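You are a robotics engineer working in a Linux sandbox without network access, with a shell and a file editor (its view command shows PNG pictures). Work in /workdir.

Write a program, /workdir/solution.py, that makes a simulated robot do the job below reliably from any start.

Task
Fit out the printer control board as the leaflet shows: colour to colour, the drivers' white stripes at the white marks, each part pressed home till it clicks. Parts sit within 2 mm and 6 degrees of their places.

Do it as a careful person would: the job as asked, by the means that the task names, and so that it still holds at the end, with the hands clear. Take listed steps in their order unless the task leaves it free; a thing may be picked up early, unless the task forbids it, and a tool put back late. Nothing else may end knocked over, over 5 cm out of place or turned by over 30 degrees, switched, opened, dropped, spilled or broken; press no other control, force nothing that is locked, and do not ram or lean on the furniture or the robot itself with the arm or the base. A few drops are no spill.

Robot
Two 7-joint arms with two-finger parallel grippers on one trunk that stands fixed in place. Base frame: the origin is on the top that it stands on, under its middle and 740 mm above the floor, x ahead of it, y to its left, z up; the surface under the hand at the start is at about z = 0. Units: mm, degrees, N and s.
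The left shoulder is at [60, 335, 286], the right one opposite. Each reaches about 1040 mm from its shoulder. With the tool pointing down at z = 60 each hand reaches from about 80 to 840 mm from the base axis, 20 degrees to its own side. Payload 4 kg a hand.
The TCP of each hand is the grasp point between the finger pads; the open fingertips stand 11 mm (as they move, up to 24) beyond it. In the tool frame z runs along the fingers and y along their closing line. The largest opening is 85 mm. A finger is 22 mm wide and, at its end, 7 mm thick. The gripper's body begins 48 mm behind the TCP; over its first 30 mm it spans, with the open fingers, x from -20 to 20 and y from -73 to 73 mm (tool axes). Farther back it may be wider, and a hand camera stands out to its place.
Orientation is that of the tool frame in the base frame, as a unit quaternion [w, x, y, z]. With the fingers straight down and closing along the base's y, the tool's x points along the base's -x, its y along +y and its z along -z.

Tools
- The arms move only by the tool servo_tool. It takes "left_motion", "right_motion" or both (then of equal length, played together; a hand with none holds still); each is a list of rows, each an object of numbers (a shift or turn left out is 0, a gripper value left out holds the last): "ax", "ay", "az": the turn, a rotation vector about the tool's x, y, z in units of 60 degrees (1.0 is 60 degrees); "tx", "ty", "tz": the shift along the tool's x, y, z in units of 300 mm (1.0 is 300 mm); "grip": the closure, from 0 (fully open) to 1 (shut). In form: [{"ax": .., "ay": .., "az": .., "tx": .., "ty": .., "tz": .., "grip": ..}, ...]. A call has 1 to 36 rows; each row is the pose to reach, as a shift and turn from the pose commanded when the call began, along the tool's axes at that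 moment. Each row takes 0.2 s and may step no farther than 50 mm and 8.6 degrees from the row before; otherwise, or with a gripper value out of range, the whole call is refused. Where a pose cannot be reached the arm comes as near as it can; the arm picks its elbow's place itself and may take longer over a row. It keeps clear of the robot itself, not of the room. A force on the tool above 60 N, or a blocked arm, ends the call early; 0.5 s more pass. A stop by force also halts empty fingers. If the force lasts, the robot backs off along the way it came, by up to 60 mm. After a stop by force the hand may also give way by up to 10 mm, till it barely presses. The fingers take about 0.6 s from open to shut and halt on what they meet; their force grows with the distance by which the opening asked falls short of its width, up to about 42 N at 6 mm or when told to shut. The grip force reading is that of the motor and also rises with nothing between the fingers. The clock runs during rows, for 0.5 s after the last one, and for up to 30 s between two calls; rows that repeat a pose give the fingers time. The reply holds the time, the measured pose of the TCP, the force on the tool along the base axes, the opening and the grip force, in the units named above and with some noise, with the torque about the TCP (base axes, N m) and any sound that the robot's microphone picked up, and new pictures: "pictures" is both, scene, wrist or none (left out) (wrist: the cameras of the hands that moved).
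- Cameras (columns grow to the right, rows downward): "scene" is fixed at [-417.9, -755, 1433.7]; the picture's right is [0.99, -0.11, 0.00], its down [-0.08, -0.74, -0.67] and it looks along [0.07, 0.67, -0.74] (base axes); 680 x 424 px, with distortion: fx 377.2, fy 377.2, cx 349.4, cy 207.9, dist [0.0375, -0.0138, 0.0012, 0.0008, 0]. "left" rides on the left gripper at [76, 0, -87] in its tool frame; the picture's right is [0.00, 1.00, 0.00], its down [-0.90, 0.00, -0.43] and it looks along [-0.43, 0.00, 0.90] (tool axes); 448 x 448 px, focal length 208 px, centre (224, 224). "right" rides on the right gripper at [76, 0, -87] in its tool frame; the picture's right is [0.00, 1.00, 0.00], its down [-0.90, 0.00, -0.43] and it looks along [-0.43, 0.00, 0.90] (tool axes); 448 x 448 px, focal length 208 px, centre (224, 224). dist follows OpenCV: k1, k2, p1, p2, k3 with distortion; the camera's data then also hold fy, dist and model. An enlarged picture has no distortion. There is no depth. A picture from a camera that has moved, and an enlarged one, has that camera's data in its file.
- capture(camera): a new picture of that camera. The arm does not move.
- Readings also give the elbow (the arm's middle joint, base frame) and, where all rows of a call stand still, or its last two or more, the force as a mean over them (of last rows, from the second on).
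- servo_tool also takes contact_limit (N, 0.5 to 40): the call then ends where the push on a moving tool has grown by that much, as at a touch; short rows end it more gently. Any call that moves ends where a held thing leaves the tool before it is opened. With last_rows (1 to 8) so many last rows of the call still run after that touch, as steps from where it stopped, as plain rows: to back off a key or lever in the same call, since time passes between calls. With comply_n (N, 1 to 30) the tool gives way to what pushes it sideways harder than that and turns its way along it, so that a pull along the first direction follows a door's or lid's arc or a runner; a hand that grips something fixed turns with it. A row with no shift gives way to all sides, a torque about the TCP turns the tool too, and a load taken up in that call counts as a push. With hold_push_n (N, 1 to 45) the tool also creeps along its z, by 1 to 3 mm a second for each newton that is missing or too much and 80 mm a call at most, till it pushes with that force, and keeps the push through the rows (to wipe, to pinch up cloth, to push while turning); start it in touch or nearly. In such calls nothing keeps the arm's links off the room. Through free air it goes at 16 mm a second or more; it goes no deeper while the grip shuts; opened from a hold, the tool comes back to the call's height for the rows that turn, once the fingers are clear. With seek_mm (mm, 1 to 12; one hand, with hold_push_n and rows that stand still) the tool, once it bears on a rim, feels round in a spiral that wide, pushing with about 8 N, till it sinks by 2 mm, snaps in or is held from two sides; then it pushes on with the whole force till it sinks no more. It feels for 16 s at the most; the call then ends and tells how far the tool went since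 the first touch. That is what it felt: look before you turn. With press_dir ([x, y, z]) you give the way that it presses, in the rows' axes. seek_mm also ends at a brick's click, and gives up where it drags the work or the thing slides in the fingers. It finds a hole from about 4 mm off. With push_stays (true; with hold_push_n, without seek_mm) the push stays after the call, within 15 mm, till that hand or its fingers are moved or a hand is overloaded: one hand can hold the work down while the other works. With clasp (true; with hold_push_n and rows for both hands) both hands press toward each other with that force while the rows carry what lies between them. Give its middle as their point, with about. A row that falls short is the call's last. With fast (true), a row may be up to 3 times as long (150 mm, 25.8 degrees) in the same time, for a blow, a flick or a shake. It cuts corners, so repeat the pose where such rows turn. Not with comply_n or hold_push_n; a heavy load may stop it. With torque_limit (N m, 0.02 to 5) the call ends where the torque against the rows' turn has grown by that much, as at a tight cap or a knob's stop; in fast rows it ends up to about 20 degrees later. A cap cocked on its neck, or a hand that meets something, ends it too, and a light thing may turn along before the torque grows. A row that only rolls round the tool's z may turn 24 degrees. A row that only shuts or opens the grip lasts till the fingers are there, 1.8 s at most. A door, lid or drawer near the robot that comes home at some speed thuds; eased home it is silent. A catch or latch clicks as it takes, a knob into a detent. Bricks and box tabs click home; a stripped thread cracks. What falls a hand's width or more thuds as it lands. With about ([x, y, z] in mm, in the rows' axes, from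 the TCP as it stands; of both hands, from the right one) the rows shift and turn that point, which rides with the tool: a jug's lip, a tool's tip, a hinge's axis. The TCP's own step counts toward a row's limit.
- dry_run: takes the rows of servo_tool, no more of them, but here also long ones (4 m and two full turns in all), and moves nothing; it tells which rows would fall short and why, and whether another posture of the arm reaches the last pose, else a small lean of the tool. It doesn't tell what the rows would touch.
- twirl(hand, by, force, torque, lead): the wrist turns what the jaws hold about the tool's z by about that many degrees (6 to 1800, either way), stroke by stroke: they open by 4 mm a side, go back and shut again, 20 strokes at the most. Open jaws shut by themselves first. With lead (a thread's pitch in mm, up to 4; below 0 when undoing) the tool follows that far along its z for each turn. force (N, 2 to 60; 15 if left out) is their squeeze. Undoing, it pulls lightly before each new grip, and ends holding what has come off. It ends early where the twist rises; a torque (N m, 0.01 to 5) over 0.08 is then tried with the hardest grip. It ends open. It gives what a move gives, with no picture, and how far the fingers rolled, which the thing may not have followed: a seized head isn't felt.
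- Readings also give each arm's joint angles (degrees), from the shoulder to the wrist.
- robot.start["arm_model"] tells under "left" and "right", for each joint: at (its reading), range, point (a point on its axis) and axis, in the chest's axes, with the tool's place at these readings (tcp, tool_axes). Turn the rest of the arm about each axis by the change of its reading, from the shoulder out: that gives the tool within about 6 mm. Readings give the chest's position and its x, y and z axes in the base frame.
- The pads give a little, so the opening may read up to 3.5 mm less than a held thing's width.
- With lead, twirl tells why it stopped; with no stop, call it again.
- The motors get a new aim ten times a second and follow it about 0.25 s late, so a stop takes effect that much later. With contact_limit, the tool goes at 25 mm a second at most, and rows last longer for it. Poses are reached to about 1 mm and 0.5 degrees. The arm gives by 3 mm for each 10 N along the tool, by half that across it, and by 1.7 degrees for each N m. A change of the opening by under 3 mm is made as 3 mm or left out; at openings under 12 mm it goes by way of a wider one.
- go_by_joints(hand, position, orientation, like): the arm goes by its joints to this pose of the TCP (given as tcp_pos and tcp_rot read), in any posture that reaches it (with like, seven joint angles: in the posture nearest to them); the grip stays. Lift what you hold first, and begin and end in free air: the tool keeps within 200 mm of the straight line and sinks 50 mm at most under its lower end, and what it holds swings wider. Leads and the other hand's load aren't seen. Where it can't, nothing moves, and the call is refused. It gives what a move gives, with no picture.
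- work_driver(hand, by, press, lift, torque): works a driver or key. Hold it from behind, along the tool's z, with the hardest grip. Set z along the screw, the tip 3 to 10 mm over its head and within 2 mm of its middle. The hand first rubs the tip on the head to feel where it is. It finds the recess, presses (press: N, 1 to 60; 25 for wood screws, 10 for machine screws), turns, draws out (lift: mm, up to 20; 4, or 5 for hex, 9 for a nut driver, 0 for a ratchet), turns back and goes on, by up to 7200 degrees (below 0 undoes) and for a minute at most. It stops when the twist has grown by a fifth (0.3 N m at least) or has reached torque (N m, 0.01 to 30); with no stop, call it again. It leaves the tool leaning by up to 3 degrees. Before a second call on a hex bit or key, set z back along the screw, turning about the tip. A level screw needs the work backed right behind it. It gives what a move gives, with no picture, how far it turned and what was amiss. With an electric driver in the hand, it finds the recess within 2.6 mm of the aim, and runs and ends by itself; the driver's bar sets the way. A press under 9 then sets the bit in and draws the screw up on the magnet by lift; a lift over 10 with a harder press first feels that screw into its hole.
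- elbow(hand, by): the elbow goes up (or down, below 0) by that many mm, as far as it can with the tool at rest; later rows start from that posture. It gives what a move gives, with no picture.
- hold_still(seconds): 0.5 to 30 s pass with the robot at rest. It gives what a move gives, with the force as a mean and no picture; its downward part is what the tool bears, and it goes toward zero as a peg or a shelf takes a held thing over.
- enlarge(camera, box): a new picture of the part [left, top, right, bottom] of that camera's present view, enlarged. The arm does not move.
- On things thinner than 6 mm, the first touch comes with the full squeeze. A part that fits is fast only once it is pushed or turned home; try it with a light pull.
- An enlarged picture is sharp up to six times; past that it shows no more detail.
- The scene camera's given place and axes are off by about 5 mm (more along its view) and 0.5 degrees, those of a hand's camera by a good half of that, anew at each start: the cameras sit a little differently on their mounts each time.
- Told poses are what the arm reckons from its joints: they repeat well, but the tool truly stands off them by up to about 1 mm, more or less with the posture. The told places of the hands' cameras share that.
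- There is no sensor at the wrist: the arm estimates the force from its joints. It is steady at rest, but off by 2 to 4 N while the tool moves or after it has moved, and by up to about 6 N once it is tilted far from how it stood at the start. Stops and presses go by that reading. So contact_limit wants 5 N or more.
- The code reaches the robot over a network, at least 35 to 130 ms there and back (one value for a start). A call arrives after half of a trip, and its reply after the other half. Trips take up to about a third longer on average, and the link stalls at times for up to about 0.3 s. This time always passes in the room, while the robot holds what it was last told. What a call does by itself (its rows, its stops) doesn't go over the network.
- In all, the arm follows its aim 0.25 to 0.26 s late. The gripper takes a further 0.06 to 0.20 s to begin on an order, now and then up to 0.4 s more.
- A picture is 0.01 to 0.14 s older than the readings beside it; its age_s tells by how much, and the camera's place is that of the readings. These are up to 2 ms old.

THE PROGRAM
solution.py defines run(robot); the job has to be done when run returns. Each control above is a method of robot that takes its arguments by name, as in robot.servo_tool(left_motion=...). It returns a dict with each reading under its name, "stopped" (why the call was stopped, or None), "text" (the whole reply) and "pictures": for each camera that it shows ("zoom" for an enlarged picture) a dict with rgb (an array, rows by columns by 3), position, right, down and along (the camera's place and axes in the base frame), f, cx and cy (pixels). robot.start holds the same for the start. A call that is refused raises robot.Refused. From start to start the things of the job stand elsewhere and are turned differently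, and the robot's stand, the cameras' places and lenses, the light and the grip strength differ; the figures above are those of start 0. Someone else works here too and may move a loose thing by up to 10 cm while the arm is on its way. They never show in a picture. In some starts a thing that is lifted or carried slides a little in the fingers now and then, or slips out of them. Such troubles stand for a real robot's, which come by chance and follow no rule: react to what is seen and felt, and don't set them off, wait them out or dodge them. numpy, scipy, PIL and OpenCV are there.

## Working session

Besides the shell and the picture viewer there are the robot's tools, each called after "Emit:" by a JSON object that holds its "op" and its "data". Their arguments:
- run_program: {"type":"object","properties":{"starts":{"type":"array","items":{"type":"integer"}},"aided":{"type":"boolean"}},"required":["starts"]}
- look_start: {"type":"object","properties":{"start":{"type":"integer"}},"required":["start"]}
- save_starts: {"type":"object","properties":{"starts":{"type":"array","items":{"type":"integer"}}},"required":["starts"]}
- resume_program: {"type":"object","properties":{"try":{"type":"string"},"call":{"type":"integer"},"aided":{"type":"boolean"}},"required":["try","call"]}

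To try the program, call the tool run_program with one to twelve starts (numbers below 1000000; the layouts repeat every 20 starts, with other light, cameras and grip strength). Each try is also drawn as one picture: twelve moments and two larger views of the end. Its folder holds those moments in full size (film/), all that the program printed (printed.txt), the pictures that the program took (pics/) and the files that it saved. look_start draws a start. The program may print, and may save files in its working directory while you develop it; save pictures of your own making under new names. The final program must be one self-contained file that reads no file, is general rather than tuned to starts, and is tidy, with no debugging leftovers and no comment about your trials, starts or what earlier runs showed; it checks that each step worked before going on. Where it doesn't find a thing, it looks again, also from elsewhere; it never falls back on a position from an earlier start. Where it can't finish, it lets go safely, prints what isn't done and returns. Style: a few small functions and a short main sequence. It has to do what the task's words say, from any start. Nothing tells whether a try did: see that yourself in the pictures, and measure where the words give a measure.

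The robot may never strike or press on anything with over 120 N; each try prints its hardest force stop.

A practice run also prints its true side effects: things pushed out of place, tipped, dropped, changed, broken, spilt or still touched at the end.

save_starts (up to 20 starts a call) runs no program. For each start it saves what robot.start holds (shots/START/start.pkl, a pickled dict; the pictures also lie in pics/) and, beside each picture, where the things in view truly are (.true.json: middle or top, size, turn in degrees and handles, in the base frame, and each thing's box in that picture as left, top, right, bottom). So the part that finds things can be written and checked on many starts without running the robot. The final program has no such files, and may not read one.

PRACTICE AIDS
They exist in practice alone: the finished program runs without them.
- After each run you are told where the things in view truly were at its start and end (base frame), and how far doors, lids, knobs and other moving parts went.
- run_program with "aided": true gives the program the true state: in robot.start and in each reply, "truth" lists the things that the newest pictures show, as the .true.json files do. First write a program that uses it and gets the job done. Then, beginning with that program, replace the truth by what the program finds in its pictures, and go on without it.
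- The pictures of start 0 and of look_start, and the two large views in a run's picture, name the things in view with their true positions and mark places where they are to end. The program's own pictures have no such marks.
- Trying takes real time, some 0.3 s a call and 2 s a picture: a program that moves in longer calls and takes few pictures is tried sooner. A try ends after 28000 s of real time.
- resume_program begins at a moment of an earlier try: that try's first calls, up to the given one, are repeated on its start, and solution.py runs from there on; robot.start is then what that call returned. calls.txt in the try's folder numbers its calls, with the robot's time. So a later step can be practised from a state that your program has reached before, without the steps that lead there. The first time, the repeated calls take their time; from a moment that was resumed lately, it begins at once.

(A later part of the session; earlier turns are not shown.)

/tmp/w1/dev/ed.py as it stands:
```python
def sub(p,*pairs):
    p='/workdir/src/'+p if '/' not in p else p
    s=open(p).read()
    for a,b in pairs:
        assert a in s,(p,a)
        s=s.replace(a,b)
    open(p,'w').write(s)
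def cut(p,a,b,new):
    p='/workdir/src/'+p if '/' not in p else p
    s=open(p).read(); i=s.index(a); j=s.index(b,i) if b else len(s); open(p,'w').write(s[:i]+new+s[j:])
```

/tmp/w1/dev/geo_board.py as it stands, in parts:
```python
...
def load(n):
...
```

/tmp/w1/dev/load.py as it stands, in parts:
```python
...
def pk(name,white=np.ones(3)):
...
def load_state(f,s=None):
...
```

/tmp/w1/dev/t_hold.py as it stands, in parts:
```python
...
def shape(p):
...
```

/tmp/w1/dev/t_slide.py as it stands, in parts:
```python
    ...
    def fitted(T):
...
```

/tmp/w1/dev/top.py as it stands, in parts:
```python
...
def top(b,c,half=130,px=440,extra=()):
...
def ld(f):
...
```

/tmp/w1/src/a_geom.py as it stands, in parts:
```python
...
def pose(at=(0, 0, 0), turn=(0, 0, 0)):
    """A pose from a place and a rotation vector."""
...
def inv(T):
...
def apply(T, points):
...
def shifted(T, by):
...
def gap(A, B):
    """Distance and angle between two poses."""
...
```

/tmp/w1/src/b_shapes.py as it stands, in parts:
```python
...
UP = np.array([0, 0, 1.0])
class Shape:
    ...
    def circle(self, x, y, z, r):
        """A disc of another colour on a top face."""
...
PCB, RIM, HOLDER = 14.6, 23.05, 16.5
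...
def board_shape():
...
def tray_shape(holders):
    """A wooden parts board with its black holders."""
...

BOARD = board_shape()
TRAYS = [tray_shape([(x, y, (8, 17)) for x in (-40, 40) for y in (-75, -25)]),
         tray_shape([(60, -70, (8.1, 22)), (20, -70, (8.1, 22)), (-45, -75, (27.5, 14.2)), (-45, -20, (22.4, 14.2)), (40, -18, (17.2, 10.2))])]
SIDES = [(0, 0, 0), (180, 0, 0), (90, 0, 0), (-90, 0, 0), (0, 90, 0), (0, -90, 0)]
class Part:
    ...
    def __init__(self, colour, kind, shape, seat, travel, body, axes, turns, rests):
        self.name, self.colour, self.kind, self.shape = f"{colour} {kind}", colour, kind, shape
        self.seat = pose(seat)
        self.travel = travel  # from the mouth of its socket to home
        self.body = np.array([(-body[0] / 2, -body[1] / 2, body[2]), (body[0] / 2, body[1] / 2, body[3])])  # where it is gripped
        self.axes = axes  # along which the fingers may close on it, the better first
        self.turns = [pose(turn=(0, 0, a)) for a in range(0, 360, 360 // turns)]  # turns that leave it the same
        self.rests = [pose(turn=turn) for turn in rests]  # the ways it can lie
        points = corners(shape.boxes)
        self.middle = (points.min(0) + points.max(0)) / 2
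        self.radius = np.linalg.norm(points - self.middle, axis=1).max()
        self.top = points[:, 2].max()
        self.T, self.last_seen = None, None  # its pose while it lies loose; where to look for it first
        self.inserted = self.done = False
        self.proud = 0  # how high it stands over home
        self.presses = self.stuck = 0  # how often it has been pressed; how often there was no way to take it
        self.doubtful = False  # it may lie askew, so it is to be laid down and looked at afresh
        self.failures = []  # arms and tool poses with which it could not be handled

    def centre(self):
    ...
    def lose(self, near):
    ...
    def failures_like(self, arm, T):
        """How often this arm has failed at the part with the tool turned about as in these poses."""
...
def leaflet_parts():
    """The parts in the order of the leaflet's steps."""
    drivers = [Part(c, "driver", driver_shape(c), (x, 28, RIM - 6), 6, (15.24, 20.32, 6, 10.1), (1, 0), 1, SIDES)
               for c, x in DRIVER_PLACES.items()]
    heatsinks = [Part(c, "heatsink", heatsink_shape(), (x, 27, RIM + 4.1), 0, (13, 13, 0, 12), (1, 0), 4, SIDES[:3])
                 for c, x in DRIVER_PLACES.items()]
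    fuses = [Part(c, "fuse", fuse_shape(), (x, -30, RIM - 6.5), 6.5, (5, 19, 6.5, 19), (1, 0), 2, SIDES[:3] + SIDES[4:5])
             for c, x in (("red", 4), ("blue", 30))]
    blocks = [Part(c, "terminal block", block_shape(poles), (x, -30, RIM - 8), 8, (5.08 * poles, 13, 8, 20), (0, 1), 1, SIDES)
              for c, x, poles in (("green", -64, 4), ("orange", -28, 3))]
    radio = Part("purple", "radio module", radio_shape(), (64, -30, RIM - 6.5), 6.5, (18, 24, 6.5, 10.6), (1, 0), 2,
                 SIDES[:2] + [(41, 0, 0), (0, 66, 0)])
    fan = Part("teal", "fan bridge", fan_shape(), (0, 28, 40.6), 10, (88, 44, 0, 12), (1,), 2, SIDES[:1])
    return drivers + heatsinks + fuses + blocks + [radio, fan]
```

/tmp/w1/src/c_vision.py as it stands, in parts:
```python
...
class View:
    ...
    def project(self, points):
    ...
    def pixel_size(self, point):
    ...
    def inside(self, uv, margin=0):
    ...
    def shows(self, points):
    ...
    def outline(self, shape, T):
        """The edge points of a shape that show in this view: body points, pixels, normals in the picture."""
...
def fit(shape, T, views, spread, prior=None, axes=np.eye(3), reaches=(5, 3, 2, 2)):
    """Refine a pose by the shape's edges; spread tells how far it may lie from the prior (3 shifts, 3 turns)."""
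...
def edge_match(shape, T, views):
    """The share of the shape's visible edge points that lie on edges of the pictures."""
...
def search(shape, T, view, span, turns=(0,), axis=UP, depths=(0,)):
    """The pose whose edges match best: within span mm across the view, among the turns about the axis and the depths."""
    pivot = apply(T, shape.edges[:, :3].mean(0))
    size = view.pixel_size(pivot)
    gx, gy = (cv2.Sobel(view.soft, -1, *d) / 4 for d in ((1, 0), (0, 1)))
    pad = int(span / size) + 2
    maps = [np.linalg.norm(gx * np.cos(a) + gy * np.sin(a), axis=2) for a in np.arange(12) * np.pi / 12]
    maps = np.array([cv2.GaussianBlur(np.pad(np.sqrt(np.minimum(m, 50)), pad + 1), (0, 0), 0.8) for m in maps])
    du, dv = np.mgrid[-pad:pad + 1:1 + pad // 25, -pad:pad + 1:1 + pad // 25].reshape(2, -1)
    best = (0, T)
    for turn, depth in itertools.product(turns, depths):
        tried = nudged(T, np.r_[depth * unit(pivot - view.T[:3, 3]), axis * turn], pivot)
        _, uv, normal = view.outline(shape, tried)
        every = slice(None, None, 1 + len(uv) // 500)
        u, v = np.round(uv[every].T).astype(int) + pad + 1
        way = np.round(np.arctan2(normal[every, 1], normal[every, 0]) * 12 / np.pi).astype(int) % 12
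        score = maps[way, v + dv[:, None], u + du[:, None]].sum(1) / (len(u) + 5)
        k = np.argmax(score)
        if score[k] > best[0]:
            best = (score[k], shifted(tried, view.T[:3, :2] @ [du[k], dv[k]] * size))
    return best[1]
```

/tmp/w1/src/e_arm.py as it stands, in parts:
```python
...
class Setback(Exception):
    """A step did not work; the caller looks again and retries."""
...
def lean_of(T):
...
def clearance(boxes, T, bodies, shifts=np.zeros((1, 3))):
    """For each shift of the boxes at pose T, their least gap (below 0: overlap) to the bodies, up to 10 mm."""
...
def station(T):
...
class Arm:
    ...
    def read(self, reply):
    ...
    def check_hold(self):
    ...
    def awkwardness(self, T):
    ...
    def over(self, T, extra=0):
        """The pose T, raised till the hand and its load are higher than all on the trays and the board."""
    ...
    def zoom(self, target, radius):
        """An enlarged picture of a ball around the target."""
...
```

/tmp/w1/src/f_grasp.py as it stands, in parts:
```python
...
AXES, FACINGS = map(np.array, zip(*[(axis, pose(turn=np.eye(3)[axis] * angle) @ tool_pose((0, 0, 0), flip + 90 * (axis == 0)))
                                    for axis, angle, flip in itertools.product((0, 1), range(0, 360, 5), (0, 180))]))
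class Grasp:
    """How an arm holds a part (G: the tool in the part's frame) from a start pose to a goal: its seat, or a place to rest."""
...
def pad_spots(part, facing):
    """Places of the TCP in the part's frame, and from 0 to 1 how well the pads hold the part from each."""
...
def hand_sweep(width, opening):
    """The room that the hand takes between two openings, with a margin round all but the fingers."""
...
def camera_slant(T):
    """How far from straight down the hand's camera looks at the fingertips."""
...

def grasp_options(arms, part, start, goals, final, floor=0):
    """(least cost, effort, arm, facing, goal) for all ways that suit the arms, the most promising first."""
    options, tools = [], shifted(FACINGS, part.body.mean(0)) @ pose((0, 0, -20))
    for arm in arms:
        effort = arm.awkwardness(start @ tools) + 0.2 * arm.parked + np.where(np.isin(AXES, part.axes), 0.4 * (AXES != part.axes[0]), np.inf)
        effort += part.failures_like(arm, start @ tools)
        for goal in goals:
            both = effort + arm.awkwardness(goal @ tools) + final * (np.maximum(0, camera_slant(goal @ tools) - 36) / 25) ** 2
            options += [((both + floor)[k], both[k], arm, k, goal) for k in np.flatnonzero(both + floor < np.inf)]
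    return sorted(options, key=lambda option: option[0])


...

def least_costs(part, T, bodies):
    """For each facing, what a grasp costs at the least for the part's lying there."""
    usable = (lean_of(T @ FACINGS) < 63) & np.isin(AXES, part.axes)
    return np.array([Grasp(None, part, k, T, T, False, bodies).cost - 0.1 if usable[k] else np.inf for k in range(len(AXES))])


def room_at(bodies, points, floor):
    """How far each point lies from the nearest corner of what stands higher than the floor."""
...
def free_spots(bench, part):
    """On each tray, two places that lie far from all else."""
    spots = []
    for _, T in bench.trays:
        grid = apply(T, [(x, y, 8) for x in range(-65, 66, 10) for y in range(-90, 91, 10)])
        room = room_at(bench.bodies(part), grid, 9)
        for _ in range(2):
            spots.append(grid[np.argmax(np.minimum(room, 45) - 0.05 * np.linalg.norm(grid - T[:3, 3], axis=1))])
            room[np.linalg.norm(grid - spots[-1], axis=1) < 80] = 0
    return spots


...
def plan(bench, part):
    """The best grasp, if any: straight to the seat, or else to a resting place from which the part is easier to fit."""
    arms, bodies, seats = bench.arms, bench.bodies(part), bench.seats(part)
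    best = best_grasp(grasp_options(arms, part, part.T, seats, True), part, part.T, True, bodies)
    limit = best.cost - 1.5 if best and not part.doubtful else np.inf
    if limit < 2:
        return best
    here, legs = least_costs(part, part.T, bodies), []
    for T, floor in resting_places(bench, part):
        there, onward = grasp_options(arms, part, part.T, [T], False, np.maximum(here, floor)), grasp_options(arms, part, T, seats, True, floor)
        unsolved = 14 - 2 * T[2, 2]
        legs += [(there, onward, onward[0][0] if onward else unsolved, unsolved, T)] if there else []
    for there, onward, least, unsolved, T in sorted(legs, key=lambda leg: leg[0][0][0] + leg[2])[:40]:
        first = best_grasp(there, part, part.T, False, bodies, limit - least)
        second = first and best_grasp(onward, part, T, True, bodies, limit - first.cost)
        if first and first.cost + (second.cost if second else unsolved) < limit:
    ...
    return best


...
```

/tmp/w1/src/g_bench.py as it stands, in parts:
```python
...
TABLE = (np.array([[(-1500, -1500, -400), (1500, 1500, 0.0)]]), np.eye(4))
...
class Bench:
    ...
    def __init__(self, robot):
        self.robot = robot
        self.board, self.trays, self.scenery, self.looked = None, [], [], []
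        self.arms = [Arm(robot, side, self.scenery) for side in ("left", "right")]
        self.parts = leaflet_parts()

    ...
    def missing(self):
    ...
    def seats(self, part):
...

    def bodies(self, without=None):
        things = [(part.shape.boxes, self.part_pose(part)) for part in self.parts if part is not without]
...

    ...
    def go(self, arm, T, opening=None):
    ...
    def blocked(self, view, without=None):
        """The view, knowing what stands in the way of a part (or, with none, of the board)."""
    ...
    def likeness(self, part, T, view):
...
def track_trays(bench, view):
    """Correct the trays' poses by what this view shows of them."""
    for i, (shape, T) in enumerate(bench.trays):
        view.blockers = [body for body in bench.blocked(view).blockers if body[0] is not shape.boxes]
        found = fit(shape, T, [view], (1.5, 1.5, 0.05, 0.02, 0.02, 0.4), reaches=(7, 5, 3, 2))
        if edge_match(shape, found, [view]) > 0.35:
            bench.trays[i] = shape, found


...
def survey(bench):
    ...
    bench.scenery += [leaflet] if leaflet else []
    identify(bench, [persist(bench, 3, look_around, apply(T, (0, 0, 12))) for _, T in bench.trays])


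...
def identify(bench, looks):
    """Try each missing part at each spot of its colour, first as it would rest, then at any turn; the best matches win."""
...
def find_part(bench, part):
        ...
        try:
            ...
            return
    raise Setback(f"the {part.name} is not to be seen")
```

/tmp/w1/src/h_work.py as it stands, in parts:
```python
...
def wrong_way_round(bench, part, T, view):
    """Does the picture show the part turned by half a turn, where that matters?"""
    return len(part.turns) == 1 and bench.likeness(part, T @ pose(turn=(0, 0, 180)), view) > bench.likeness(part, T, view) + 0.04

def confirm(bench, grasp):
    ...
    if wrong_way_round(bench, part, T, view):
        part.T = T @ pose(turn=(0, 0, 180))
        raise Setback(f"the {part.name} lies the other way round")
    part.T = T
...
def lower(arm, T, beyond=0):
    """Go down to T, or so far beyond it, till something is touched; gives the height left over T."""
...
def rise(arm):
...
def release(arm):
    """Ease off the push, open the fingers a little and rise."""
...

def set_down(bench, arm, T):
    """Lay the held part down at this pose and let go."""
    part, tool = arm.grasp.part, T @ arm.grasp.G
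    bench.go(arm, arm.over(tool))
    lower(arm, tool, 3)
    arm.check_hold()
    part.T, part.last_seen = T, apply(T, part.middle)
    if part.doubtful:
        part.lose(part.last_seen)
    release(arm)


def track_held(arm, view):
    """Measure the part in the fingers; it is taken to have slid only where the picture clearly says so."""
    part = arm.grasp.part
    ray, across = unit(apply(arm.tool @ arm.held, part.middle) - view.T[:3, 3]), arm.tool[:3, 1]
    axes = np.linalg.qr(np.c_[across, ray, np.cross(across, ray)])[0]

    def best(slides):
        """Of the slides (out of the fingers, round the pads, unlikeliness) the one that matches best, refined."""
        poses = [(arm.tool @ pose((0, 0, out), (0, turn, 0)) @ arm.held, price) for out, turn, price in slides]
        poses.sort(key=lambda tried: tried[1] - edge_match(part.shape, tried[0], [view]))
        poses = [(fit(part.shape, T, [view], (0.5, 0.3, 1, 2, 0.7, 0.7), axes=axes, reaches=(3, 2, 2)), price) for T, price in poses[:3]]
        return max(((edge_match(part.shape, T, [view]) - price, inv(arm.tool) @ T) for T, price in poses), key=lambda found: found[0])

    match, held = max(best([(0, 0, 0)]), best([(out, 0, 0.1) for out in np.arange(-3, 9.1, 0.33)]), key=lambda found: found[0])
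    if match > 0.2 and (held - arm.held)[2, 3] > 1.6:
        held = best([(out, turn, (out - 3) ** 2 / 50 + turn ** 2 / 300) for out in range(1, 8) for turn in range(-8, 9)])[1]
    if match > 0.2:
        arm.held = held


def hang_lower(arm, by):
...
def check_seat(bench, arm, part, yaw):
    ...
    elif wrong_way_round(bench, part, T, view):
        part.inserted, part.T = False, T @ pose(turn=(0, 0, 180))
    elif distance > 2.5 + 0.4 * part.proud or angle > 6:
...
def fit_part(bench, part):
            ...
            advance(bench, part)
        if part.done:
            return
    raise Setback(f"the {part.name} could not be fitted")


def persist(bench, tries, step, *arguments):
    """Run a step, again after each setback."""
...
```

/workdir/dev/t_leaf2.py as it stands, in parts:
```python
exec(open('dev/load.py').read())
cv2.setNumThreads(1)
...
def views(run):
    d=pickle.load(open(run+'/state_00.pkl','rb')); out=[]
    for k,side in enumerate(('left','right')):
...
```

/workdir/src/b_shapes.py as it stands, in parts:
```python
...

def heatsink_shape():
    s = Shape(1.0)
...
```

```bash
cd /workdir; python3 dev/top.py runs/022_start19/state_09.pkl runs/022_start19/state_08.pkl; for s in 0 1 2 3 4 5 6 7 8 9 10 11 12 13 14 15 16 17 18 19; do python3 - $s <<'E'
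import json,sys
s=sys.argv[1]
t={t['name']:t for c in ('left','right','scene') for t in json.load(open(f'/workdir/shots/{s}/pics/000_{c}.true.json'))['things']}
print(s,[(k[:9],t[k]['centre'][2],t[k].get('tilt')) for k in ('red fuse','blue fuse','green terminal block','orange terminal block','radio module') if k in t],[(v['centre'][:2],v.get('yaw')) for k,v in t.items() if 'control' in k])
E
done
```

```text
runs/022_start19/state_09.pkl [ 323.07 -335.38   10.5 ] [[-0.0, -0.99, -0.16], [-0.0, -0.16, 0.99], [-1.0, 0.0, -0.0]] [ 276.41 -167.82   -0.07] -91.85275855467474
runs/022_start19/state_08.pkl [ 197.17 -356.38   10.5 ] [[0.0, -0.34, 0.94], [-0.0, 0.94, 0.34], [-1.0, -0.0, 0.0]] [ 276.48 -167.82   -0.12] -91.80051154025408
0 [('red fuse', 11.0, 90), ('blue fuse', 11.0, 90), ('green ter', 15.0, 90), ('orange te', 15.0, 90), ('radio mod', 15.0, 0)] [([289.0, -72.0], -89.0)]
1 [('red fuse', 11.0, 90), ('blue fuse', 19.0, 0), ('green ter', 15.0, 90), ('orange te', 15.0, 90), ('radio mod', 17.0, 0)] [([302.0, -173.0], -85.0), ([553.0, -125.0], -86.0)]
2 [('red fuse', 11.0, 90), ('blue fuse', 11.0, 90), ('green ter', 15.0, 90), ('orange te', 15.0, 90), ('radio mod', 17.0, 0)] [([323.0, -173.0], 32.0)]
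3 [('red fuse', 11.0, 90), ('blue fuse', 11.0, 90), ('green ter', 10.0, 180), ('orange te', 15.0, 90), ('radio mod', 17.0, 0)] [([264.0, -210.0], -92.0)]
4 [('red fuse', 11.0, 90), ('blue fuse', 11.0, 90), ('green ter', 15.0, 90), ('orange te', 15.0, 90), ('radio mod', 15.0, 0)] [([291.0, -93.0], -167.0), ([593.0, -73.0], -96.0)]
5 [('red fuse', 11.0, 90), ('blue fuse', 11.0, 90), ('green ter', 15.0, 90), ('orange te', 15.0, 90), ('radio mod', 15.0, 0)] [([291.0, 34.0], -91.0), ([576.0, 0.0], -93.0)]
6 [('red fuse', 11.0, 90), ('blue fuse', 11.0, 90), ('green ter', 15.0, 90), ('orange te', 15.0, 90), ('radio mod', 15.0, 0)] [([295.0, 30.0], -90.0), ([579.0, -33.0], -91.0)]
7 [('red fuse', 11.0, 90), ('blue fuse', 19.0, 0), ('green ter', 15.0, 90), ('orange te', 15.0, 90), ('radio mod', 15.0, 0)] [([284.0, -281.0], -171.0)]
8 [('red fuse', 11.0, 90), ('blue fuse', 11.0, 90), ('green ter', 15.0, 90), ('orange te', 19.0, 0), ('radio mod', 15.0, 0)] [([276.0, 33.0], -91.0), ([548.0, 117.0], -91.0)]
9 [('red fuse', 11.0, 90), ('blue fuse', 11.0, 90), ('green ter', 15.0, 90), ('orange te', 15.0, 90), ('radio mod', 17.0, 0)] [([324.0, 48.0], -166.0), ([597.0, -17.0], -82.0)]
10 [('red fuse', 11.0, 90), ('blue fuse', 11.0, 90), ('green ter', 15.0, 90), ('orange te', 15.0, 90), ('radio mod', 17.0, 0)] [([285.0, 36.0], 13.0), ([552.0, 135.0], -95.0)]
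11 [('blue fuse', 11.0, 90), ('green ter', 15.0, 90), ('orange te', 15.0, 90), ('radio mod', 17.0, 0)] [([270.0, 36.0], 26.0), ([578.0, -41.0], -88.0)]
12 [('red fuse', 11.0, 90), ('blue fuse', 11.0, 90), ('green ter', 15.0, 90), ('orange te', 15.0, 90), ('radio mod', 15.0, 0)] [([276.0, 16.0], -2.0), ([600.0, -45.0], -91.0)]
13 [('red fuse', 11.0, 90), ('blue fuse', 11.0, 90), ('green ter', 15.0, 90), ('orange te', 15.0, 90), ('radio mod', 17.0, 0)] [([376.0, 244.0], -135.0)]
14 [('red fuse', 11.0, 90), ('blue fuse', 11.0, 90), ('orange te', 15.0, 90), ('radio mod', 17.0, 0)] [([290.0, -143.0], -17.0), ([568.0, -137.0], -99.0)]
15 [('red fuse', 11.0, 90), ('blue fuse', 11.0, 90), ('green ter', 15.0, 90), ('orange te', 15.0, 90), ('radio mod', 15.0, 0)] [([277.0, -276.0], -96.0)]
16 [('red fuse', 11.0, 90), ('blue fuse', 11.0, 90), ('green ter', 19.0, 0), ('orange te', 15.0, 90), ('radio mod', 17.0, 0)] [([284.0, -274.0], -97.0)]
17 [('green ter', 15.0, 90), ('orange te', 15.0, 90), ('radio mod', 17.0, 0)] [([291.0, 34.0], -87.0), ([585.0, 45.0], -90.0)]
18 [('red fuse', 11.0, 90), ('blue fuse', 11.0, 90), ('green ter', 15.0, 90), ('orange te', 15.0, 90), ('radio mod', 15.0, 0)] [([278.0, -216.0], -93.0)]
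19 [('red fuse', 11.0, 90), ('blue fuse', 11.0, 90), ('green ter', 15.0, 90), ('orange te', 15.0, 90), ('radio mod', 17.0, 0)] [([277.0, -168.0], -92.0)]
```

View /workdir/dev/m.png

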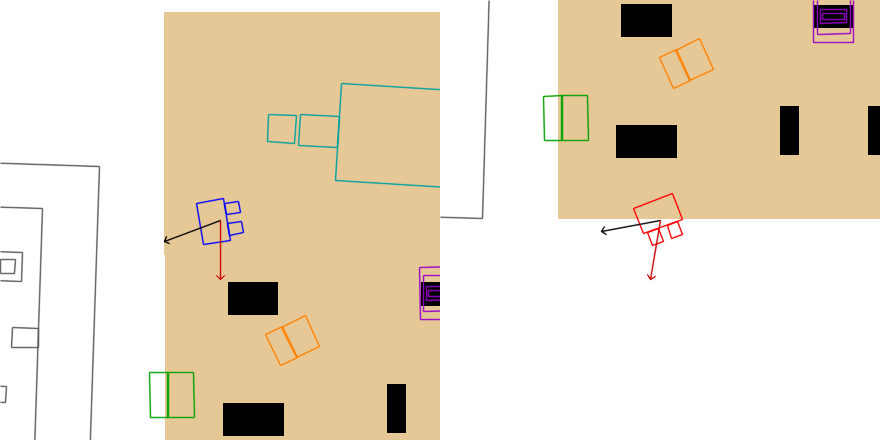

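```bash
cd /workdir; cat > /tmp/q1.py <<'E'
exec(open('dev/top.py').read().split("if __name__")[0])
b,p=ld('runs/022_start19/state_09.pkl')
bodies=b.bodies(p)
tools=shifted(FACINGS,p.body.mean(0))@pose((0,0,-20))
flat=pose((0,0,2.5))@pose(turn=(0,90,0))
fl=least_costs(p,flat,[TABLE])
seat=b.seats(p)[0]
for k in range(len(AXES)):
    T=seat@tools[k]
    if lean_of(T)<63:
        g=Grasp(None,p,k,seat,seat,True,bodies)
        if AXES[k]==1 or fl[k]<9: print(k,AXES[k],'lean %.0f'%lean_of(T),'z',T[:3,2].round(1),'cam',T[2,0].round(1),'flat %.1f'%fl[k],'seat %.1f'%g.cost,['%.1f'%a.awkwardness(T) for a in b.arms],'slant %.0f'%camera_slant(T))
E
python3 /tmp/q1.py
```

```text
144 1 lean 0 z [-0. -0. -1.] cam -0.0 flat inf seat 0.5 ['0.2', 'inf'] slant 35
145 1 lean 0 z [-0. -0. -1.] cam 0.0 flat inf seat 0.5 ['0.0', 'inf'] slant 35
146 1 lean 5 z [ 0.   0.1 -1. ] cam 0.1 flat inf seat 0.6 ['0.3', 'inf'] slant 30
147 1 lean 5 z [ 0.   0.1 -1. ] cam -0.1 flat inf seat 0.6 ['0.0', 'inf'] slant 40
148 1 lean 10 z [ 0.   0.2 -1. ] cam 0.2 flat inf seat 0.6 ['0.3', 'inf'] slant 25
149 1 lean 10 z [ 0.   0.2 -1. ] cam -0.2 flat inf seat 0.6 ['0.1', 'inf'] slant 45
150 1 lean 15 z [ 0.   0.3 -1. ] cam 0.3 flat inf seat 0.7 ['0.4', 'inf'] slant 20
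151 1 lean 15 z [ 0.   0.3 -1. ] cam -0.3 flat inf seat 0.7 ['0.2', 'inf'] slant 50
152 1 lean 20 z [ 0.   0.3 -0.9] cam 0.3 flat inf seat 0.7 ['0.7', 'inf'] slant 15
153 1 lean 20 z [ 0.   0.3 -0.9] cam -0.3 flat inf seat 0.7 ['0.4', 'inf'] slant 55
154 1 lean 25 z [ 0.   0.4 -0.9] cam 0.4 flat inf seat 0.8 ['1.5', 'inf'] slant 10
155 1 lean 25 z [ 0.   0.4 -0.9] cam -0.4 flat inf seat 0.8 ['1.2', 'inf'] slant 60
156 1 lean 30 z [ 0.   0.5 -0.9] cam 0.5 flat inf seat 0.8 ['inf', 'inf'] slant 5
157 1 lean 30 z [ 0.   0.5 -0.9] cam -0.5 flat inf seat 0.8 ['inf', 'inf'] slant 65
158 1 lean 35 z [ 0.   0.6 -0.8] cam 0.6 flat inf seat 0.9 ['inf', 'inf'] slant 0
159 1 lean 35 z [ 0.   0.6 -0.8] cam -0.6 flat inf seat 0.9 ['inf', 'inf'] slant 70
160 1 lean 40 z [ 0.   0.6 -0.8] cam 0.6 flat inf seat 0.9 ['inf', 'inf'] slant 5
161 1 lean 40 z [ 0.   0.6 -0.8] cam -0.6 flat inf seat 0.9 ['inf', 'inf'] slant 75
162 1 lean 45 z [ 0.   0.7 -0.7] cam 0.7 flat inf seat 0.9 ['inf', 'inf'] slant 10
163 1 lean 45 z [ 0.   0.7 -0.7] cam -0.7 flat inf seat 0.9 ['inf', 'inf'] slant 80
164 1 lean 50 z [ 0.   0.8 -0.6] cam 0.8 flat inf seat 0.9 ['inf', 'inf'] slant 15
165 1 lean 50 z [ 0.   0.8 -0.6] cam -0.8 flat inf seat 0.9 ['inf', 'inf'] slant 85
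166 1 lean 55 z [ 0.   0.8 -0.6] cam 0.8 flat inf seat 0.9 ['inf', 'inf'] slant 20
167 1 lean 55 z [ 0.   0.8 -0.6] cam -0.8 flat inf seat inf ['inf', 'inf'] slant 90
168 1 lean 60 z [ 0.   0.9 -0.5] cam 0.9 flat inf seat 0.9 ['inf', 'inf'] slant 25
169 1 lean 60 z [ 0.   0.9 -0.5] cam -0.9 flat inf seat inf ['inf', 'inf'] slant 95
264 1 lean 60 z [-0.  -0.9 -0.5] cam -0.9 flat 2.5 seat inf ['1.4', '1.4'] slant 95
265 1 lean 60 z [-0.  -0.9 -0.5] cam 0.9 flat 2.5 seat 0.9 ['1.4', '1.7'] slant 25
266 1 lean 55 z [-0.  -0.8 -0.6] cam -0.8 flat 2.5 seat 1.3 ['1.2', '1.2'] slant 90
267 1 lean 55 z [-0.  -0.8 -0.6] cam 0.8 flat 2.5 seat 0.9 ['1.2', '1.4'] slant 20
268 1 lean 50 z [-0.  -0.8 -0.6] cam -0.8 flat 2.6 seat 0.9 ['1.0', '1.0'] slant 85
269 1 lean 50 z [-0.  -0.8 -0.6] cam 0.8 flat 2.6 seat 0.9 ['1.0', '1.2'] slant 15
270 1 lean 45 z [-0.  -0.7 -0.7] cam -0.7 flat 2.6 seat 0.9 ['0.9', '0.8'] slant 80
271 1 lean 45 z [-0.  -0.7 -0.7] cam 0.7 flat 2.6 seat 0.9 ['0.8', '1.0'] slant 10
272 1 lean 40 z [-0.  -0.6 -0.8] cam -0.6 flat 2.5 seat 0.9 ['0.7', '0.6'] slant 75
273 1 lean 40 z [-0.  -0.6 -0.8] cam 0.6 flat inf seat 0.9 ['0.6', '0.8'] slant 5
274 1 lean 35 z [-0.  -0.6 -0.8] cam -0.6 flat 2.5 seat 0.9 ['0.6', '0.5'] slant 70
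275 1 lean 35 z [-0.  -0.6 -0.8] cam 0.6 flat inf seat 0.9 ['0.5', '0.6'] slant 0
276 1 lean 30 z [-0.  -0.5 -0.9] cam -0.5 flat 2.4 seat 0.8 ['0.5', '0.4'] slant 65
277 1 lean 30 z [-0.  -0.5 -0.9] cam 0.5 flat inf seat 0.8 ['0.4', '0.5'] slant 5
278 1 lean 25 z [-0.  -0.4 -0.9] cam -0.4 flat inf seat 0.8 ['0.4', '0.3'] slant 60
279 1 lean 25 z [-0.  -0.4 -0.9] cam 0.4 flat inf seat 0.8 ['0.3', '0.3'] slant 10
280 1 lean 20 z [-0.  -0.3 -0.9] cam -0.3 flat inf seat 0.7 ['0.3', '0.2'] slant 55
281 1 lean 20 z [-0.  -0.3 -0.9] cam 0.3 flat inf seat 0.7 ['0.2', '0.2'] slant 15
282 1 lean 15 z [-0.  -0.3 -1. ] cam -0.3 flat inf seat 0.7 ['0.3', '0.1'] slant 50
283 1 lean 15 z [-0.  -0.3 -1. ] cam 0.3 flat inf seat 0.7 ['0.1', '0.1'] slant 20
284 1 lean 10 z [-0.  -0.2 -1. ] cam -0.2 flat inf seat 0.6 ['0.3', '0.7'] slant 45
285 1 lean 10 z [-0.  -0.2 -1. ] cam 0.2 flat inf seat 0.6 ['0.0', '0.7'] slant 25
286 1 lean 5 z [-0.  -0.1 -1. ] cam -0.1 flat inf seat 0.6 ['0.2', '1.3'] slant 40
287 1 lean 5 z [-0.  -0.1 -1. ] cam 0.1 flat inf seat 0.6 ['0.0', '1.3'] slant 30
```

```bash
cd /workdir; cat > /tmp/q1.py <<'E'
exec(open('dev/top.py').read().split("if __name__")[0])
b,p=ld('runs/022_start19/state_09.pkl')
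bodies=b.bodies(p)
flat=pose((900,0,2.5))@pose(turn=(0,90,0))
for seat in b.seats(p):
  print('seat')
  for k in range(len(AXES)):
    if lean_of(seat@FACINGS[k])<63 and lean_of(flat@FACINGS[k])<63:
        g=Grasp(None,p,k,flat,seat,True,bodies)
        spots,worth=pad_spots(p,k); R=FACINGS[k]
        def gaps(T,m,bodies=bodies): return clearance(hand_sweep(g.width,g.width+2*m),T@R,bodies,spots@T[:3,:3].T)
        a=gaps(flat,2); c=gaps(shifted(seat,3*UP),2.5)
        print(k,AXES[k],'lean %.0f'%lean_of(seat@FACINGS[k]),(seat@R)[:3,2].round(1),'cost %.1f'%g.cost,'best min gap %.1f'%np.minimum(a,c).max(),'%.1f %.1f'%(a.max(),c.max()))
E
python3 /tmp/q1.py | grep -v " 0 lean"
```

```text
seat
264 1 lean 60 [-0.  -0.9 -0.5] cost inf best min gap -4.0 0.6 -2.8
265 1 lean 60 [-0.  -0.9 -0.5] cost inf best min gap -0.2 0.6 7.8
266 1 lean 55 [-0.  -0.8 -0.6] cost inf best min gap -0.0 0.6 9.0
267 1 lean 55 [-0.  -0.8 -0.6] cost inf best min gap -0.0 0.6 10.0
268 1 lean 50 [-0.  -0.8 -0.6] cost inf best min gap -0.0 0.5 10.0
269 1 lean 50 [-0.  -0.8 -0.6] cost inf best min gap -0.0 0.5 10.0
270 1 lean 45 [-0.  -0.7 -0.7] cost inf best min gap -0.0 0.5 10.0
271 1 lean 45 [-0.  -0.7 -0.7] cost inf best min gap -0.0 0.5 10.0
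272 1 lean 40 [-0.  -0.6 -0.8] cost inf best min gap -0.0 0.6 10.0
273 1 lean 40 [-0.  -0.6 -0.8] cost inf best min gap -4.4 -4.4 10.0
274 1 lean 35 [-0.  -0.6 -0.8] cost inf best min gap -0.0 0.8 10.0
275 1 lean 35 [-0.  -0.6 -0.8] cost inf best min gap -16.3 -16.3 10.0
276 1 lean 30 [-0.  -0.5 -0.9] cost inf best min gap 0.0 1.0 10.0
277 1 lean 30 [-0.  -0.5 -0.9] cost inf best min gap -28.2 -28.2 10.0
seat
264 1 lean 60 [ 0.   0.9 -0.5] cost inf best min gap -9.4 0.6 -7.4
265 1 lean 60 [ 0.   0.9 -0.5] cost 2.8 best min gap 0.6 0.6 8.5
266 1 lean 55 [ 0.   0.8 -0.6] cost inf best min gap -5.8 0.6 2.1
267 1 lean 55 [ 0.   0.8 -0.6] cost 2.8 best min gap 0.6 0.6 8.5
268 1 lean 50 [ 0.   0.8 -0.6] cost inf best min gap -0.6 0.5 10.0
269 1 lean 50 [ 0.   0.8 -0.6] cost 2.4 best min gap 0.4 0.5 10.0
270 1 lean 45 [ 0.   0.7 -0.7] cost 2.3 best min gap 0.5 0.5 10.0
271 1 lean 45 [ 0.   0.7 -0.7] cost 2.3 best min gap 0.5 0.5 10.0
272 1 lean 40 [ 0.   0.6 -0.8] cost 2.3 best min gap 0.6 0.6 10.0
273 1 lean 40 [ 0.   0.6 -0.8] cost inf best min gap -4.4 -4.4 10.0
274 1 lean 35 [ 0.   0.6 -0.8] cost 2.3 best min gap 0.8 0.8 10.0
275 1 lean 35 [ 0.   0.6 -0.8] cost inf best min gap -16.3 -16.3 10.0
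276 1 lean 30 [ 0.   0.5 -0.9] cost 2.2 best min gap 1.0 1.0 10.0
277 1 lean 30 [ 0.   0.5 -0.9] cost inf best min gap -28.2 -28.2 10.0
```

```bash
cd /workdir; cat > /tmp/q2.py <<'E'
exec(open('dev/load.py').read())
ims=[]
for f in sorted(glob.glob('runs/02[12]*/*_loc_*.pkl')):
    if 'driver' in f or 'heatsink' in f: continue
    v=pk(f); st=pickle.load(open(f.rsplit('/',1)[0]+'/state_00.pkl','rb'))
    if len(v.things)<4: continue
    k=[i for i,_ in st['trays']].index(1); T=v.things[2+k]
    for x in (60,20):
        P=apply(T,(x,-70,16)); uv=v.project(P); s=v.pixel_size(P)
        if v.inside(uv,16/s) and v.shows(P[None])[0]:
            r=18/s; M=np.array([[260/2/r,0,130-uv[0]*260/2/r],[0,260/2/r,130-uv[1]*260/2/r]])
            im=cv2.warpAffine(np.ascontiguousarray(v.rgb[:,:,::-1]),M,(260,260),flags=cv2.INTER_CUBIC)
            im=(255*(im/255)**0.6).astype(np.uint8)
            for u in v.outline(TRAYS[1],T)[1]: cv2.circle(im,tuple(np.round((M[:,:2]@u+M[:,2])*16).astype(int)),20,(255,0,255),-1,cv2.LINE_AA,4)
            cv2.putText(im,f[5:23],(2,12),0,.4,(255,0,0)); ims.append(im)
print(len(ims))
ims=ims[::max(1,len(ims)//18)][:18]
while len(ims)%6: ims.append(ims[0]*0)
cv2.imwrite('dev/m.png',np.vstack([np.hstack(ims[i:i+6]) for i in range(0,len(ims),6)]))
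E
python3 /tmp/q2.py; cat /tmp/look_new.txt
```

```text
6
```

View /workdir/dev/m.png

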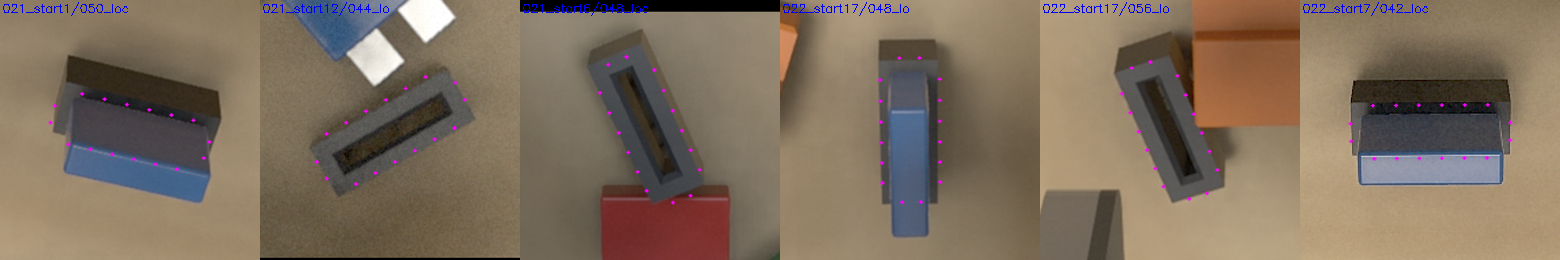

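```bash
cd /workdir; cat > /tmp/e3.py <<'E'
exec(open('/workdir/dev/ed.py').read())
sub('b_shapes.py',
('''BOARD = board_shape()
''','''BOARD = board_shape()
FUSE_HOLDERS = [(60, -70), (20, -70)]
'''),
('''         tray_shape([(60, -70, (8.1, 22)), (20, -70, (8.1, 22)), (-45, -75, (27.5, 14.2)), (-45, -20, (22.4, 14.2)), (40, -18, (17.2, 10.2))])]''',
'''         tray_shape([(x, y, (8.1, 22)) for x, y in FUSE_HOLDERS] + [(-45, -75, (27.5, 14.2)), (-45, -20, (22.4, 14.2)), (40, -18, (17.2, 10.2))])]'''),
('''        self.rests = [pose(turn=turn) for turn in rests]  # the ways it can lie
''','''        self.rests = [pose(turn=turn) for turn in rests]  # the ways it can lie
        half_turn = pose(turn=(180, 0, 0) if kind == "fuse" else (0, 0, 180))
        self.twin = pose(self.body.mean(0)) @ half_turn @ pose(-self.body.mean(0))  # the turn in which it looks most alike
'''))
sub('h_work.py',
('''    """Does the picture show the part turned by half a turn, where that matters?"""
    return len(part.turns) == 1 and bench.likeness(part, T @ pose(turn=(0, 0, 180)), view) > bench.likeness(part, T, view) + 0.04''',
'''    return bench.likeness(part, T @ part.twin, view) > bench.likeness(part, T, view) + 0.04'''),
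('''        part.T = T @ pose(turn=(0, 0, 180))
''','''        part.T = T @ part.twin
'''),
('''False, T @ pose(turn=(0, 0, 180))''','''False, T @ part.twin'''))
cut('h_work.py','def set_down','def track_held','''def set_down(bench, arm, T):
    """Lay the held part down at this pose and let go."""
    part = arm.grasp.part
    bench.go(arm, arm.over(T @ inv(arm.held)))
    if any(gap(T, holder)[0] < 8 for holder in bench.holders(part)):
        T = aim_at_holder(bench, arm, T)
    height = lower(arm, T @ inv(arm.held), 3)
    arm.check_hold()
    if height > 4:
        bench.barred.append((part.shape.boxes, arm.tool @ arm.held))
        rise(arm)
        raise Setback(f"something is in the way of the {part.name}")
    part.T, part.last_seen = T, apply(T, part.middle)
    if part.doubtful:
        part.lose(part.last_seen)
    release(arm)


def aim_at_holder(bench, arm, T):
    """Bring the held part close over the holder near T; gives its pose in there."""
    part = arm.grasp.part
    for height in (part.travel + 12, part.travel + 2):
        arm.check_hold()
        view = arm.zoom(T[:3, 3] + (arm.tool @ arm.held - T)[:3, 3] / 2, 55)
        track_held(arm, view)
        track_trays(bench, view)
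        T = min(bench.holders(part), key=lambda holder: sum(gap(T, holder)))
        lower(arm, shifted(T, height * UP) @ inv(arm.held))
    return T


''')
sub('g_bench.py',
('''        self.board, self.trays, self.scenery, self.looked = None, [], [], []
''','''        self.board, self.trays, self.scenery = None, [], []
        self.looked, self.barred = [], []  # tool poses of past looks; bodies where nothing could be laid down
'''),
('''    def bodies(self, without=None):''','''    def holders(self, part):
        """The poses of a fuse in the holders of its tray."""
        return [T @ pose((x, y, HOLDER - part.travel)) @ turn for shape, T in self.trays for x, y in FUSE_HOLDERS for turn in part.turns
                if shape is TRAYS[1] and part.kind == "fuse"]

    def bodies(self, without=None):'''),
('''        found = fit(shape, T, [view], (1.5, 1.5, 0.05, 0.02, 0.02, 0.4), reaches=(7, 5, 3, 2))
        if edge_match(shape, found, [view]) > 0.35:
            bench.trays[i] = shape, found
''','''        near, far = (fit(shape, start, [view], (spread, spread, 0.05, 0.02, 0.02, 0.4), T, reaches=(7, 5, 3, 2))
                     for start, spread in ((T, 1.5), (search(shape, T, view, 7), 5)))
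        match, found = max((edge_match(shape, near, [view]), near), (edge_match(shape, far, [view]) - 0.2, far), key=lambda fitted: fitted[0])
        if match > 0.35:
            bench.trays[i] = shape, found
'''))
cut('f_grasp.py','def grasp_options','def least_costs','''def grasp_options(arms, part, start, goals, final, floor=0, price=0):
    """(least cost, effort, arm, facing, goal, final) for all ways that suit the arms, the most promising first."""
    options, tools = [], shifted(FACINGS, part.body.mean(0)) @ pose((0, 0, -20))
    for arm in arms:
        effort = arm.awkwardness(start @ tools) + 0.2 * arm.parked + np.where(np.isin(AXES, part.axes), 0.4 * (AXES != part.axes[0]), np.inf)
        effort += part.failures_like(arm, start @ tools) + price
        for goal in goals:
            both = effort + arm.awkwardness(goal @ tools) + (final or price > 0) * (np.maximum(0, camera_slant(goal @ tools) - 36) / 25) ** 2
            options += [((both + floor)[k], both[k], arm, k, goal, final) for k in np.flatnonzero(both + floor < np.inf)]
    return sorted(options, key=lambda option: option[0])


def ways_on(bench, part, start, floor=0):
    """The options from this pose to the seat and, dearer, into a holder that sets the part upright."""
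    holders = [T for T in bench.holders(part) if start[2, 2] < 0.9
               and clearance(part.shape.boxes, shifted(T, (part.travel + 2) * UP), bench.bodies(part))[0] > 1]
    options = grasp_options(bench.arms, part, start, bench.seats(part), True, floor)
    return sorted(options + grasp_options(bench.arms, part, start, holders, False, floor, 5), key=lambda option: option[0])


def best_grasp(options, part, start, bodies, limit=np.inf):
    """The cheapest grasp that costs less than the limit, or None."""
    best = None
    for least, effort, arm, facing, goal, final in options:
        if least >= limit:
            break
        grasp = Grasp(arm, part, facing, start, goal, final, bodies)
        grasp.cost += effort
        if grasp.cost < limit:
            best, limit = grasp, grasp.cost
    return best


''')
sub('f_grasp.py',
('room = room_at(bench.bodies(part), grid, 9)','room = room_at(bench.bodies(part) + bench.barred, grid, 9)'),
('''    arms, bodies, seats = bench.arms, bench.bodies(part), bench.seats(part)
    best = best_grasp(grasp_options(arms, part, part.T, seats, True), part, part.T, True, bodies)
''','''    bodies = bench.bodies(part)
    best = best_grasp(ways_on(bench, part, part.T), part, part.T, bodies)
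'''),
('''grasp_options(arms, part, part.T, [T], False, np.maximum(here, floor)), grasp_options(arms, part, T, seats, True, floor)''','''grasp_options(bench.arms, part, part.T, [T], False, np.maximum(here, floor)), ways_on(bench, part, T, floor)'''),
('best_grasp(there, part, part.T, False, bodies','best_grasp(there, part, part.T, bodies'),
('best_grasp(onward, part, T, True, bodies','best_grasp(onward, part, T, bodies'))
E
python3 /tmp/e3.py; cat > /tmp/q3.py <<'E'
exec(open('dev/top.py').read().split("if __name__")[0])
def show(g): return f"{g.arm.side:5} {'final' if g.final else 'REST '} cost {g.cost:.2f} axis {g.axis} open+{g.opening-g.width:.0f} touch {int(g.touch)} start {station(g.start@g.G).round()[:6]+0} goal {station(g.goal@g.G).round()[:6]+0} up {g.goal[2,:3].round(1)}"
for f in sys.argv[1:]:
    b,p=ld(f); print(f)
    if p.T is None: continue
    for _ in range(4):
        t=time.process_time(); g=plan(b,p); print('  ',show(g) if g else None,'%.0fs'%(time.process_time()-t))
        if not g or g.final: break
        p.T=g.goal
E
python3 /tmp/q3.py runs/022_start19/state_0[89].pkl; cat /tmp/look_new.txt
```

```text
runs/022_start19/state_08.pkl
   right final cost 5.05 axis 1 open+10 touch 1 start [ 212. -351.   33. -160.    0.  -45.] goal [ 247. -148.   42.   88.    0.   45.] up [ 0. -0.  1.] 4s
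runs/022_start19/state_09.pkl
   right REST  cost 9.35 axis 1 open+10 touch 1 start [ 321. -323.   34.  -81.    0.  -35.] goal [ 238. -439.   32.  -90.    0.   55.] up [-0.  0.  1.] 24s
   left  final cost 1.41 axis 1 open+10 touch 1 start [ 238. -408.   42.   90.    0.   20.] goal [ 246. -190.   48.   88.    0.   20.] up [-0.  0.  1.] 1s
```

```bash
cd /workdir; cat > /tmp/e4.py <<'E'
exec(open('/workdir/dev/ed.py').read())
sub('c_vision.py',('''    pivot = apply(T, shape.edges[:, :3].mean(0))
    size = view.pixel_size(pivot)
''','''    visible = view.outline(shape, T)[0]
    if not len(visible):
        return T
    pivot = apply(T, visible.mean(0))
    size = view.pixel_size(pivot)
'''))
sub('f_grasp.py',
('''def grasp_options(arms, part, start, goals, final, floor=0, price=0):
    """(least cost, effort, arm, facing, goal, final) for all ways that suit the arms, the most promising first."""''','''def grasp_options(arms, part, start, goals, purpose, floor=0):
    """(least cost, effort, arm, facing, goal, final) for all ways that suit the arms, the most promising first."""'''),
('part.failures_like(arm, start @ tools) + price','part.failures_like(arm, start @ tools) + 5 * (purpose == "holder")'),
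('(final or price > 0) * (np','(purpose != "rest") * (np'),
('arm, k, goal, final) for k','arm, k, goal, purpose == "seat") for k'),
('bench.seats(part), True, floor)','bench.seats(part), "seat", floor)'),
('holders, False, floor, 5)','holders, "holder", floor)'),
('[T], False, np.max','[T], "rest", np.max'))
sub('g_bench.py',('''    identify(bench, [persist(bench, 3, look_around, apply(T, (0, 0, 12))) for _, T in bench.trays])
''','''    for _ in range(2):
        if bench.missing():
            identify(bench, [persist(bench, 3, look_around, apply(T, (0, 0, 12))) for _, T in bench.trays])
'''),
('''    raise Setback(f"the {part.name} is not to be seen")''','''    part.vain_searches += 1
    raise Setback(f"the {part.name} is not to be seen")'''))
sub('b_shapes.py',('''        self.presses = self.stuck = 0  # how often it has been pressed; how often there was no way to take it
''','''        self.presses = self.stuck = self.vain_searches = 0  # how often it was pressed, could not be taken, could not be found
'''))
sub('h_work.py',('''        if part.done:
            return
    raise''','''        if part.done:
            return
        if part.vain_searches == 4:
            break
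    raise'''))
E
python3 /tmp/e4.py; cat > dev/t_tray.py <<'E'
exec(open('dev/load.py').read())
cv2.setNumThreads(1)
rng=np.random.default_rng(0); n=0; out=[]; tw=[]
for f in sorted(glob.glob('runs/022*/*_loc_*.pkl')):
    if 'start12' in f: continue
    v=pk(f); run=f.rsplit('/',1)[0]; b=load_state(run+'/state_00.pkl')
    p=b.P[f.split('_loc_')[1][:-4].replace('_',' ')]
    for q in b.parts: q.T=None
    p.T=v.things[0]; b.board=v.things[1]; trays=[(s,T) for (s,_),T in zip(b.trays,v.things[2:])]
    if p.kind in('fuse','heatsink','radio module','fan bridge'):
        b.blocked(v,p); tw.append((round(b.likeness(p,p.T@p.twin,v)-b.likeness(p,p.T,v),2),f[5:]))
    if p.kind=='heatsink': continue
    b.trays=list(trays); track_trays(b,v); base=list(b.trays)
    k=int(np.argmin([np.linalg.norm(T[:3,3]-p.centre()) for _,T in trays]))
    d=[np.linalg.norm(apply(A@inv(B),p.centre())-p.centre()) for (_,A),(_,B) in zip(base,trays)]
    a=rng.uniform(0,6.3); b.trays=[(s,shifted(T,4.5*np.array([np.cos(a),np.sin(a),0]))) for s,T in base]; track_trays(b,v)
    e=np.linalg.norm(apply(b.trays[k][1]@inv(base[k][1]),p.centre())-p.centre())
    out.append((d[k],e,p.kind))
    if max(d)>1.5: print(f[5:],np.round(d,1))
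o=np.array([x[:2] for x in out]); print(len(o),'after 4.5 offset: <1: %d, 1-4: %d, 4-5: %d, >5: %d'%tuple(np.histogram(o[:,1],[0,1,4,5,99])[0]))
print(sorted(tw)[::-1][:12]); print([t[0] for t in tw if 'fuse' in t[1]])
E
time python3 dev/t_tray.py; cat /tmp/look_new.txt
```

```text
022_start16/008_loc_green_driver.pkl [2.5 0. ]
022_start16/050_loc_orange_terminal_block.pkl [0.  5.2]
022_start16/055_loc_purple_radio_module.pkl [0.  6.7]
022_start16/059_loc_teal_fan_bridge.pkl [0.  7.8]
022_start19/072_loc_orange_terminal_block.pkl [2.4 0. ]
022_start3/041_loc_red_fuse.pkl [0.  2.4]
022_start3/062_loc_teal_fan_bridge.pkl [0.  5.1]
022_start7/064_loc_teal_fan_bridge.pkl [0.  1.8]
157 after 4.5 offset: <1: 22, 1-4: 11, 4-5: 119, >5: 5
[(np.float64(0.11), '022_start15/048_loc_red_fuse.pkl'), (np.float64(0.11), '022_start15/047_loc_red_fuse.pkl'), (np.float64(0.1), '022_start15/056_loc_red_fuse.pkl'), (np.float64(0.08), '022_start15/053_loc_red_fuse.pkl'), (np.float64(0.03), '022_start15/051_loc_red_fuse.pkl'), (np.float64(0.01), '022_start15/052_loc_red_fuse.pkl'), (np.float64(-0.0), '022_start7/069_loc_teal_fan_bridge.pkl'), (np.float64(0.0), '022_start7/066_loc_teal_fan_bridge.pkl'), (np.float64(-0.0), '022_start7/064_loc_teal_fan_bridge.pkl'), (np.float64(-0.0), '022_start7/061_loc_purple_radio_module.pkl'), (np.float64(-0.0), '022_start7/059_loc_purple_radio_module.pkl'), (np.float64(0.0), '022_start7/058_loc_purple_radio_module.pkl')]
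[np.float64(-0.13), np.float64(-0.14), np.float64(-0.15), np.float64(-0.15), np.float64(0.11), np.float64(0.11), np.float64(0.03), np.float64(0.01), np.float64(0.08), np.float64(0.1), np.float64(-0.12), np.float64(-0.16), np.float64(-0.11), np.float64(-0.11), np.float64(-0.12), np.float64(-0.13), np.float64(-0.13), np.float64(-0.1), np.float64(-0.1), np.float64(-0.12), np.float64(-0.11), np.float64(-0.12), np.float64(-0.12), np.float64(-0.13), np.float64(-0.12), np.float64(-0.12), np.float64(-0.12), np.float64(-0.12), np.float64(-0.12), np.float64(-0.12), np.float64(-0.09), np.float64(-0.13), np.float64(-0.13), np.float64(-0.17)]
real	0m49.627s
user	0m45.566s
sys	0m2.729s
```

```bash
cd /workdir; cat > /tmp/q4.py <<'E'
exec(open('dev/load.py').read())
ims=[]
for f in ['022_start16/008_loc_green_driver','022_start16/050_loc_orange_terminal_block','022_start16/055_loc_purple_radio_module','022_start16/059_loc_teal_fan_bridge','022_start19/072_loc_orange_terminal_block','022_start3/041_loc_red_fuse','022_start3/062_loc_teal_fan_bridge','022_start7/064_loc_teal_fan_bridge']:
    f='runs/'+f+'.pkl'
    v=pk(f); run=f.rsplit('/',1)[0]; b=load_state(run+'/state_00.pkl')
    p=b.P[f.split('_loc_')[1][:-4].replace('_',' ')]
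    for q in b.parts: q.T=None
    p.T=v.things[0]; b.board=v.things[1]; trays=[(s,T) for (s,_),T in zip(b.trays,v.things[2:])]
    b.trays=list(trays); track_trays(b,v); v.blockers=[]
    k=int(np.argmax([gap(A,B)[0] for (_,A),(_,B) in zip(b.trays,trays)]))
    im=np.ascontiguousarray(v.rgb[:,:,::-1])
    for (s,T),c in ((trays[k],(255,0,255)),(b.trays[k],(0,255,255))):
        for u in v.outline(s,T)[1]: cv2.circle(im,tuple(np.round(u*16).astype(int)),30,c,-1,cv2.LINE_AA,4)
    ims.append(cv2.resize(im,(400,400),interpolation=cv2.INTER_AREA))
cv2.imwrite('dev/m.png',np.vstack([np.hstack(ims[i:i+4]) for i in range(0,len(ims),4)]))
E
python3 /tmp/q4.py; cat /tmp/look_new.txt; ps aux | grep t_look | head -3
```

```text
/workdir/runs/020_start0 97s
/workdir/runs/020_start16 70s
   teal fan bridge [ 369.53 -495.     14.  ] [368.0, -495.0, 14.0] tilt 0 0 [np.float64(0.64)]
/workdir/runs/020_start2 86s
   teal fan bridge [ 367.65 -394.83   14.  ] [368.0, -395.0, 14.0] tilt 0 0 [np.float64(0.67)]
/workdir/runs/020_start3 82s
agent     9677  0.0  0.0   3528  2404 ?        S    19:34   0:00 xargs -P1 -n4 env OMP_NUM_THREADS=1 python3 dev/t_look.py
agent     9869  0.0  0.0   4320  2660 ?        S    19:39   0:00 grep t_look
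```

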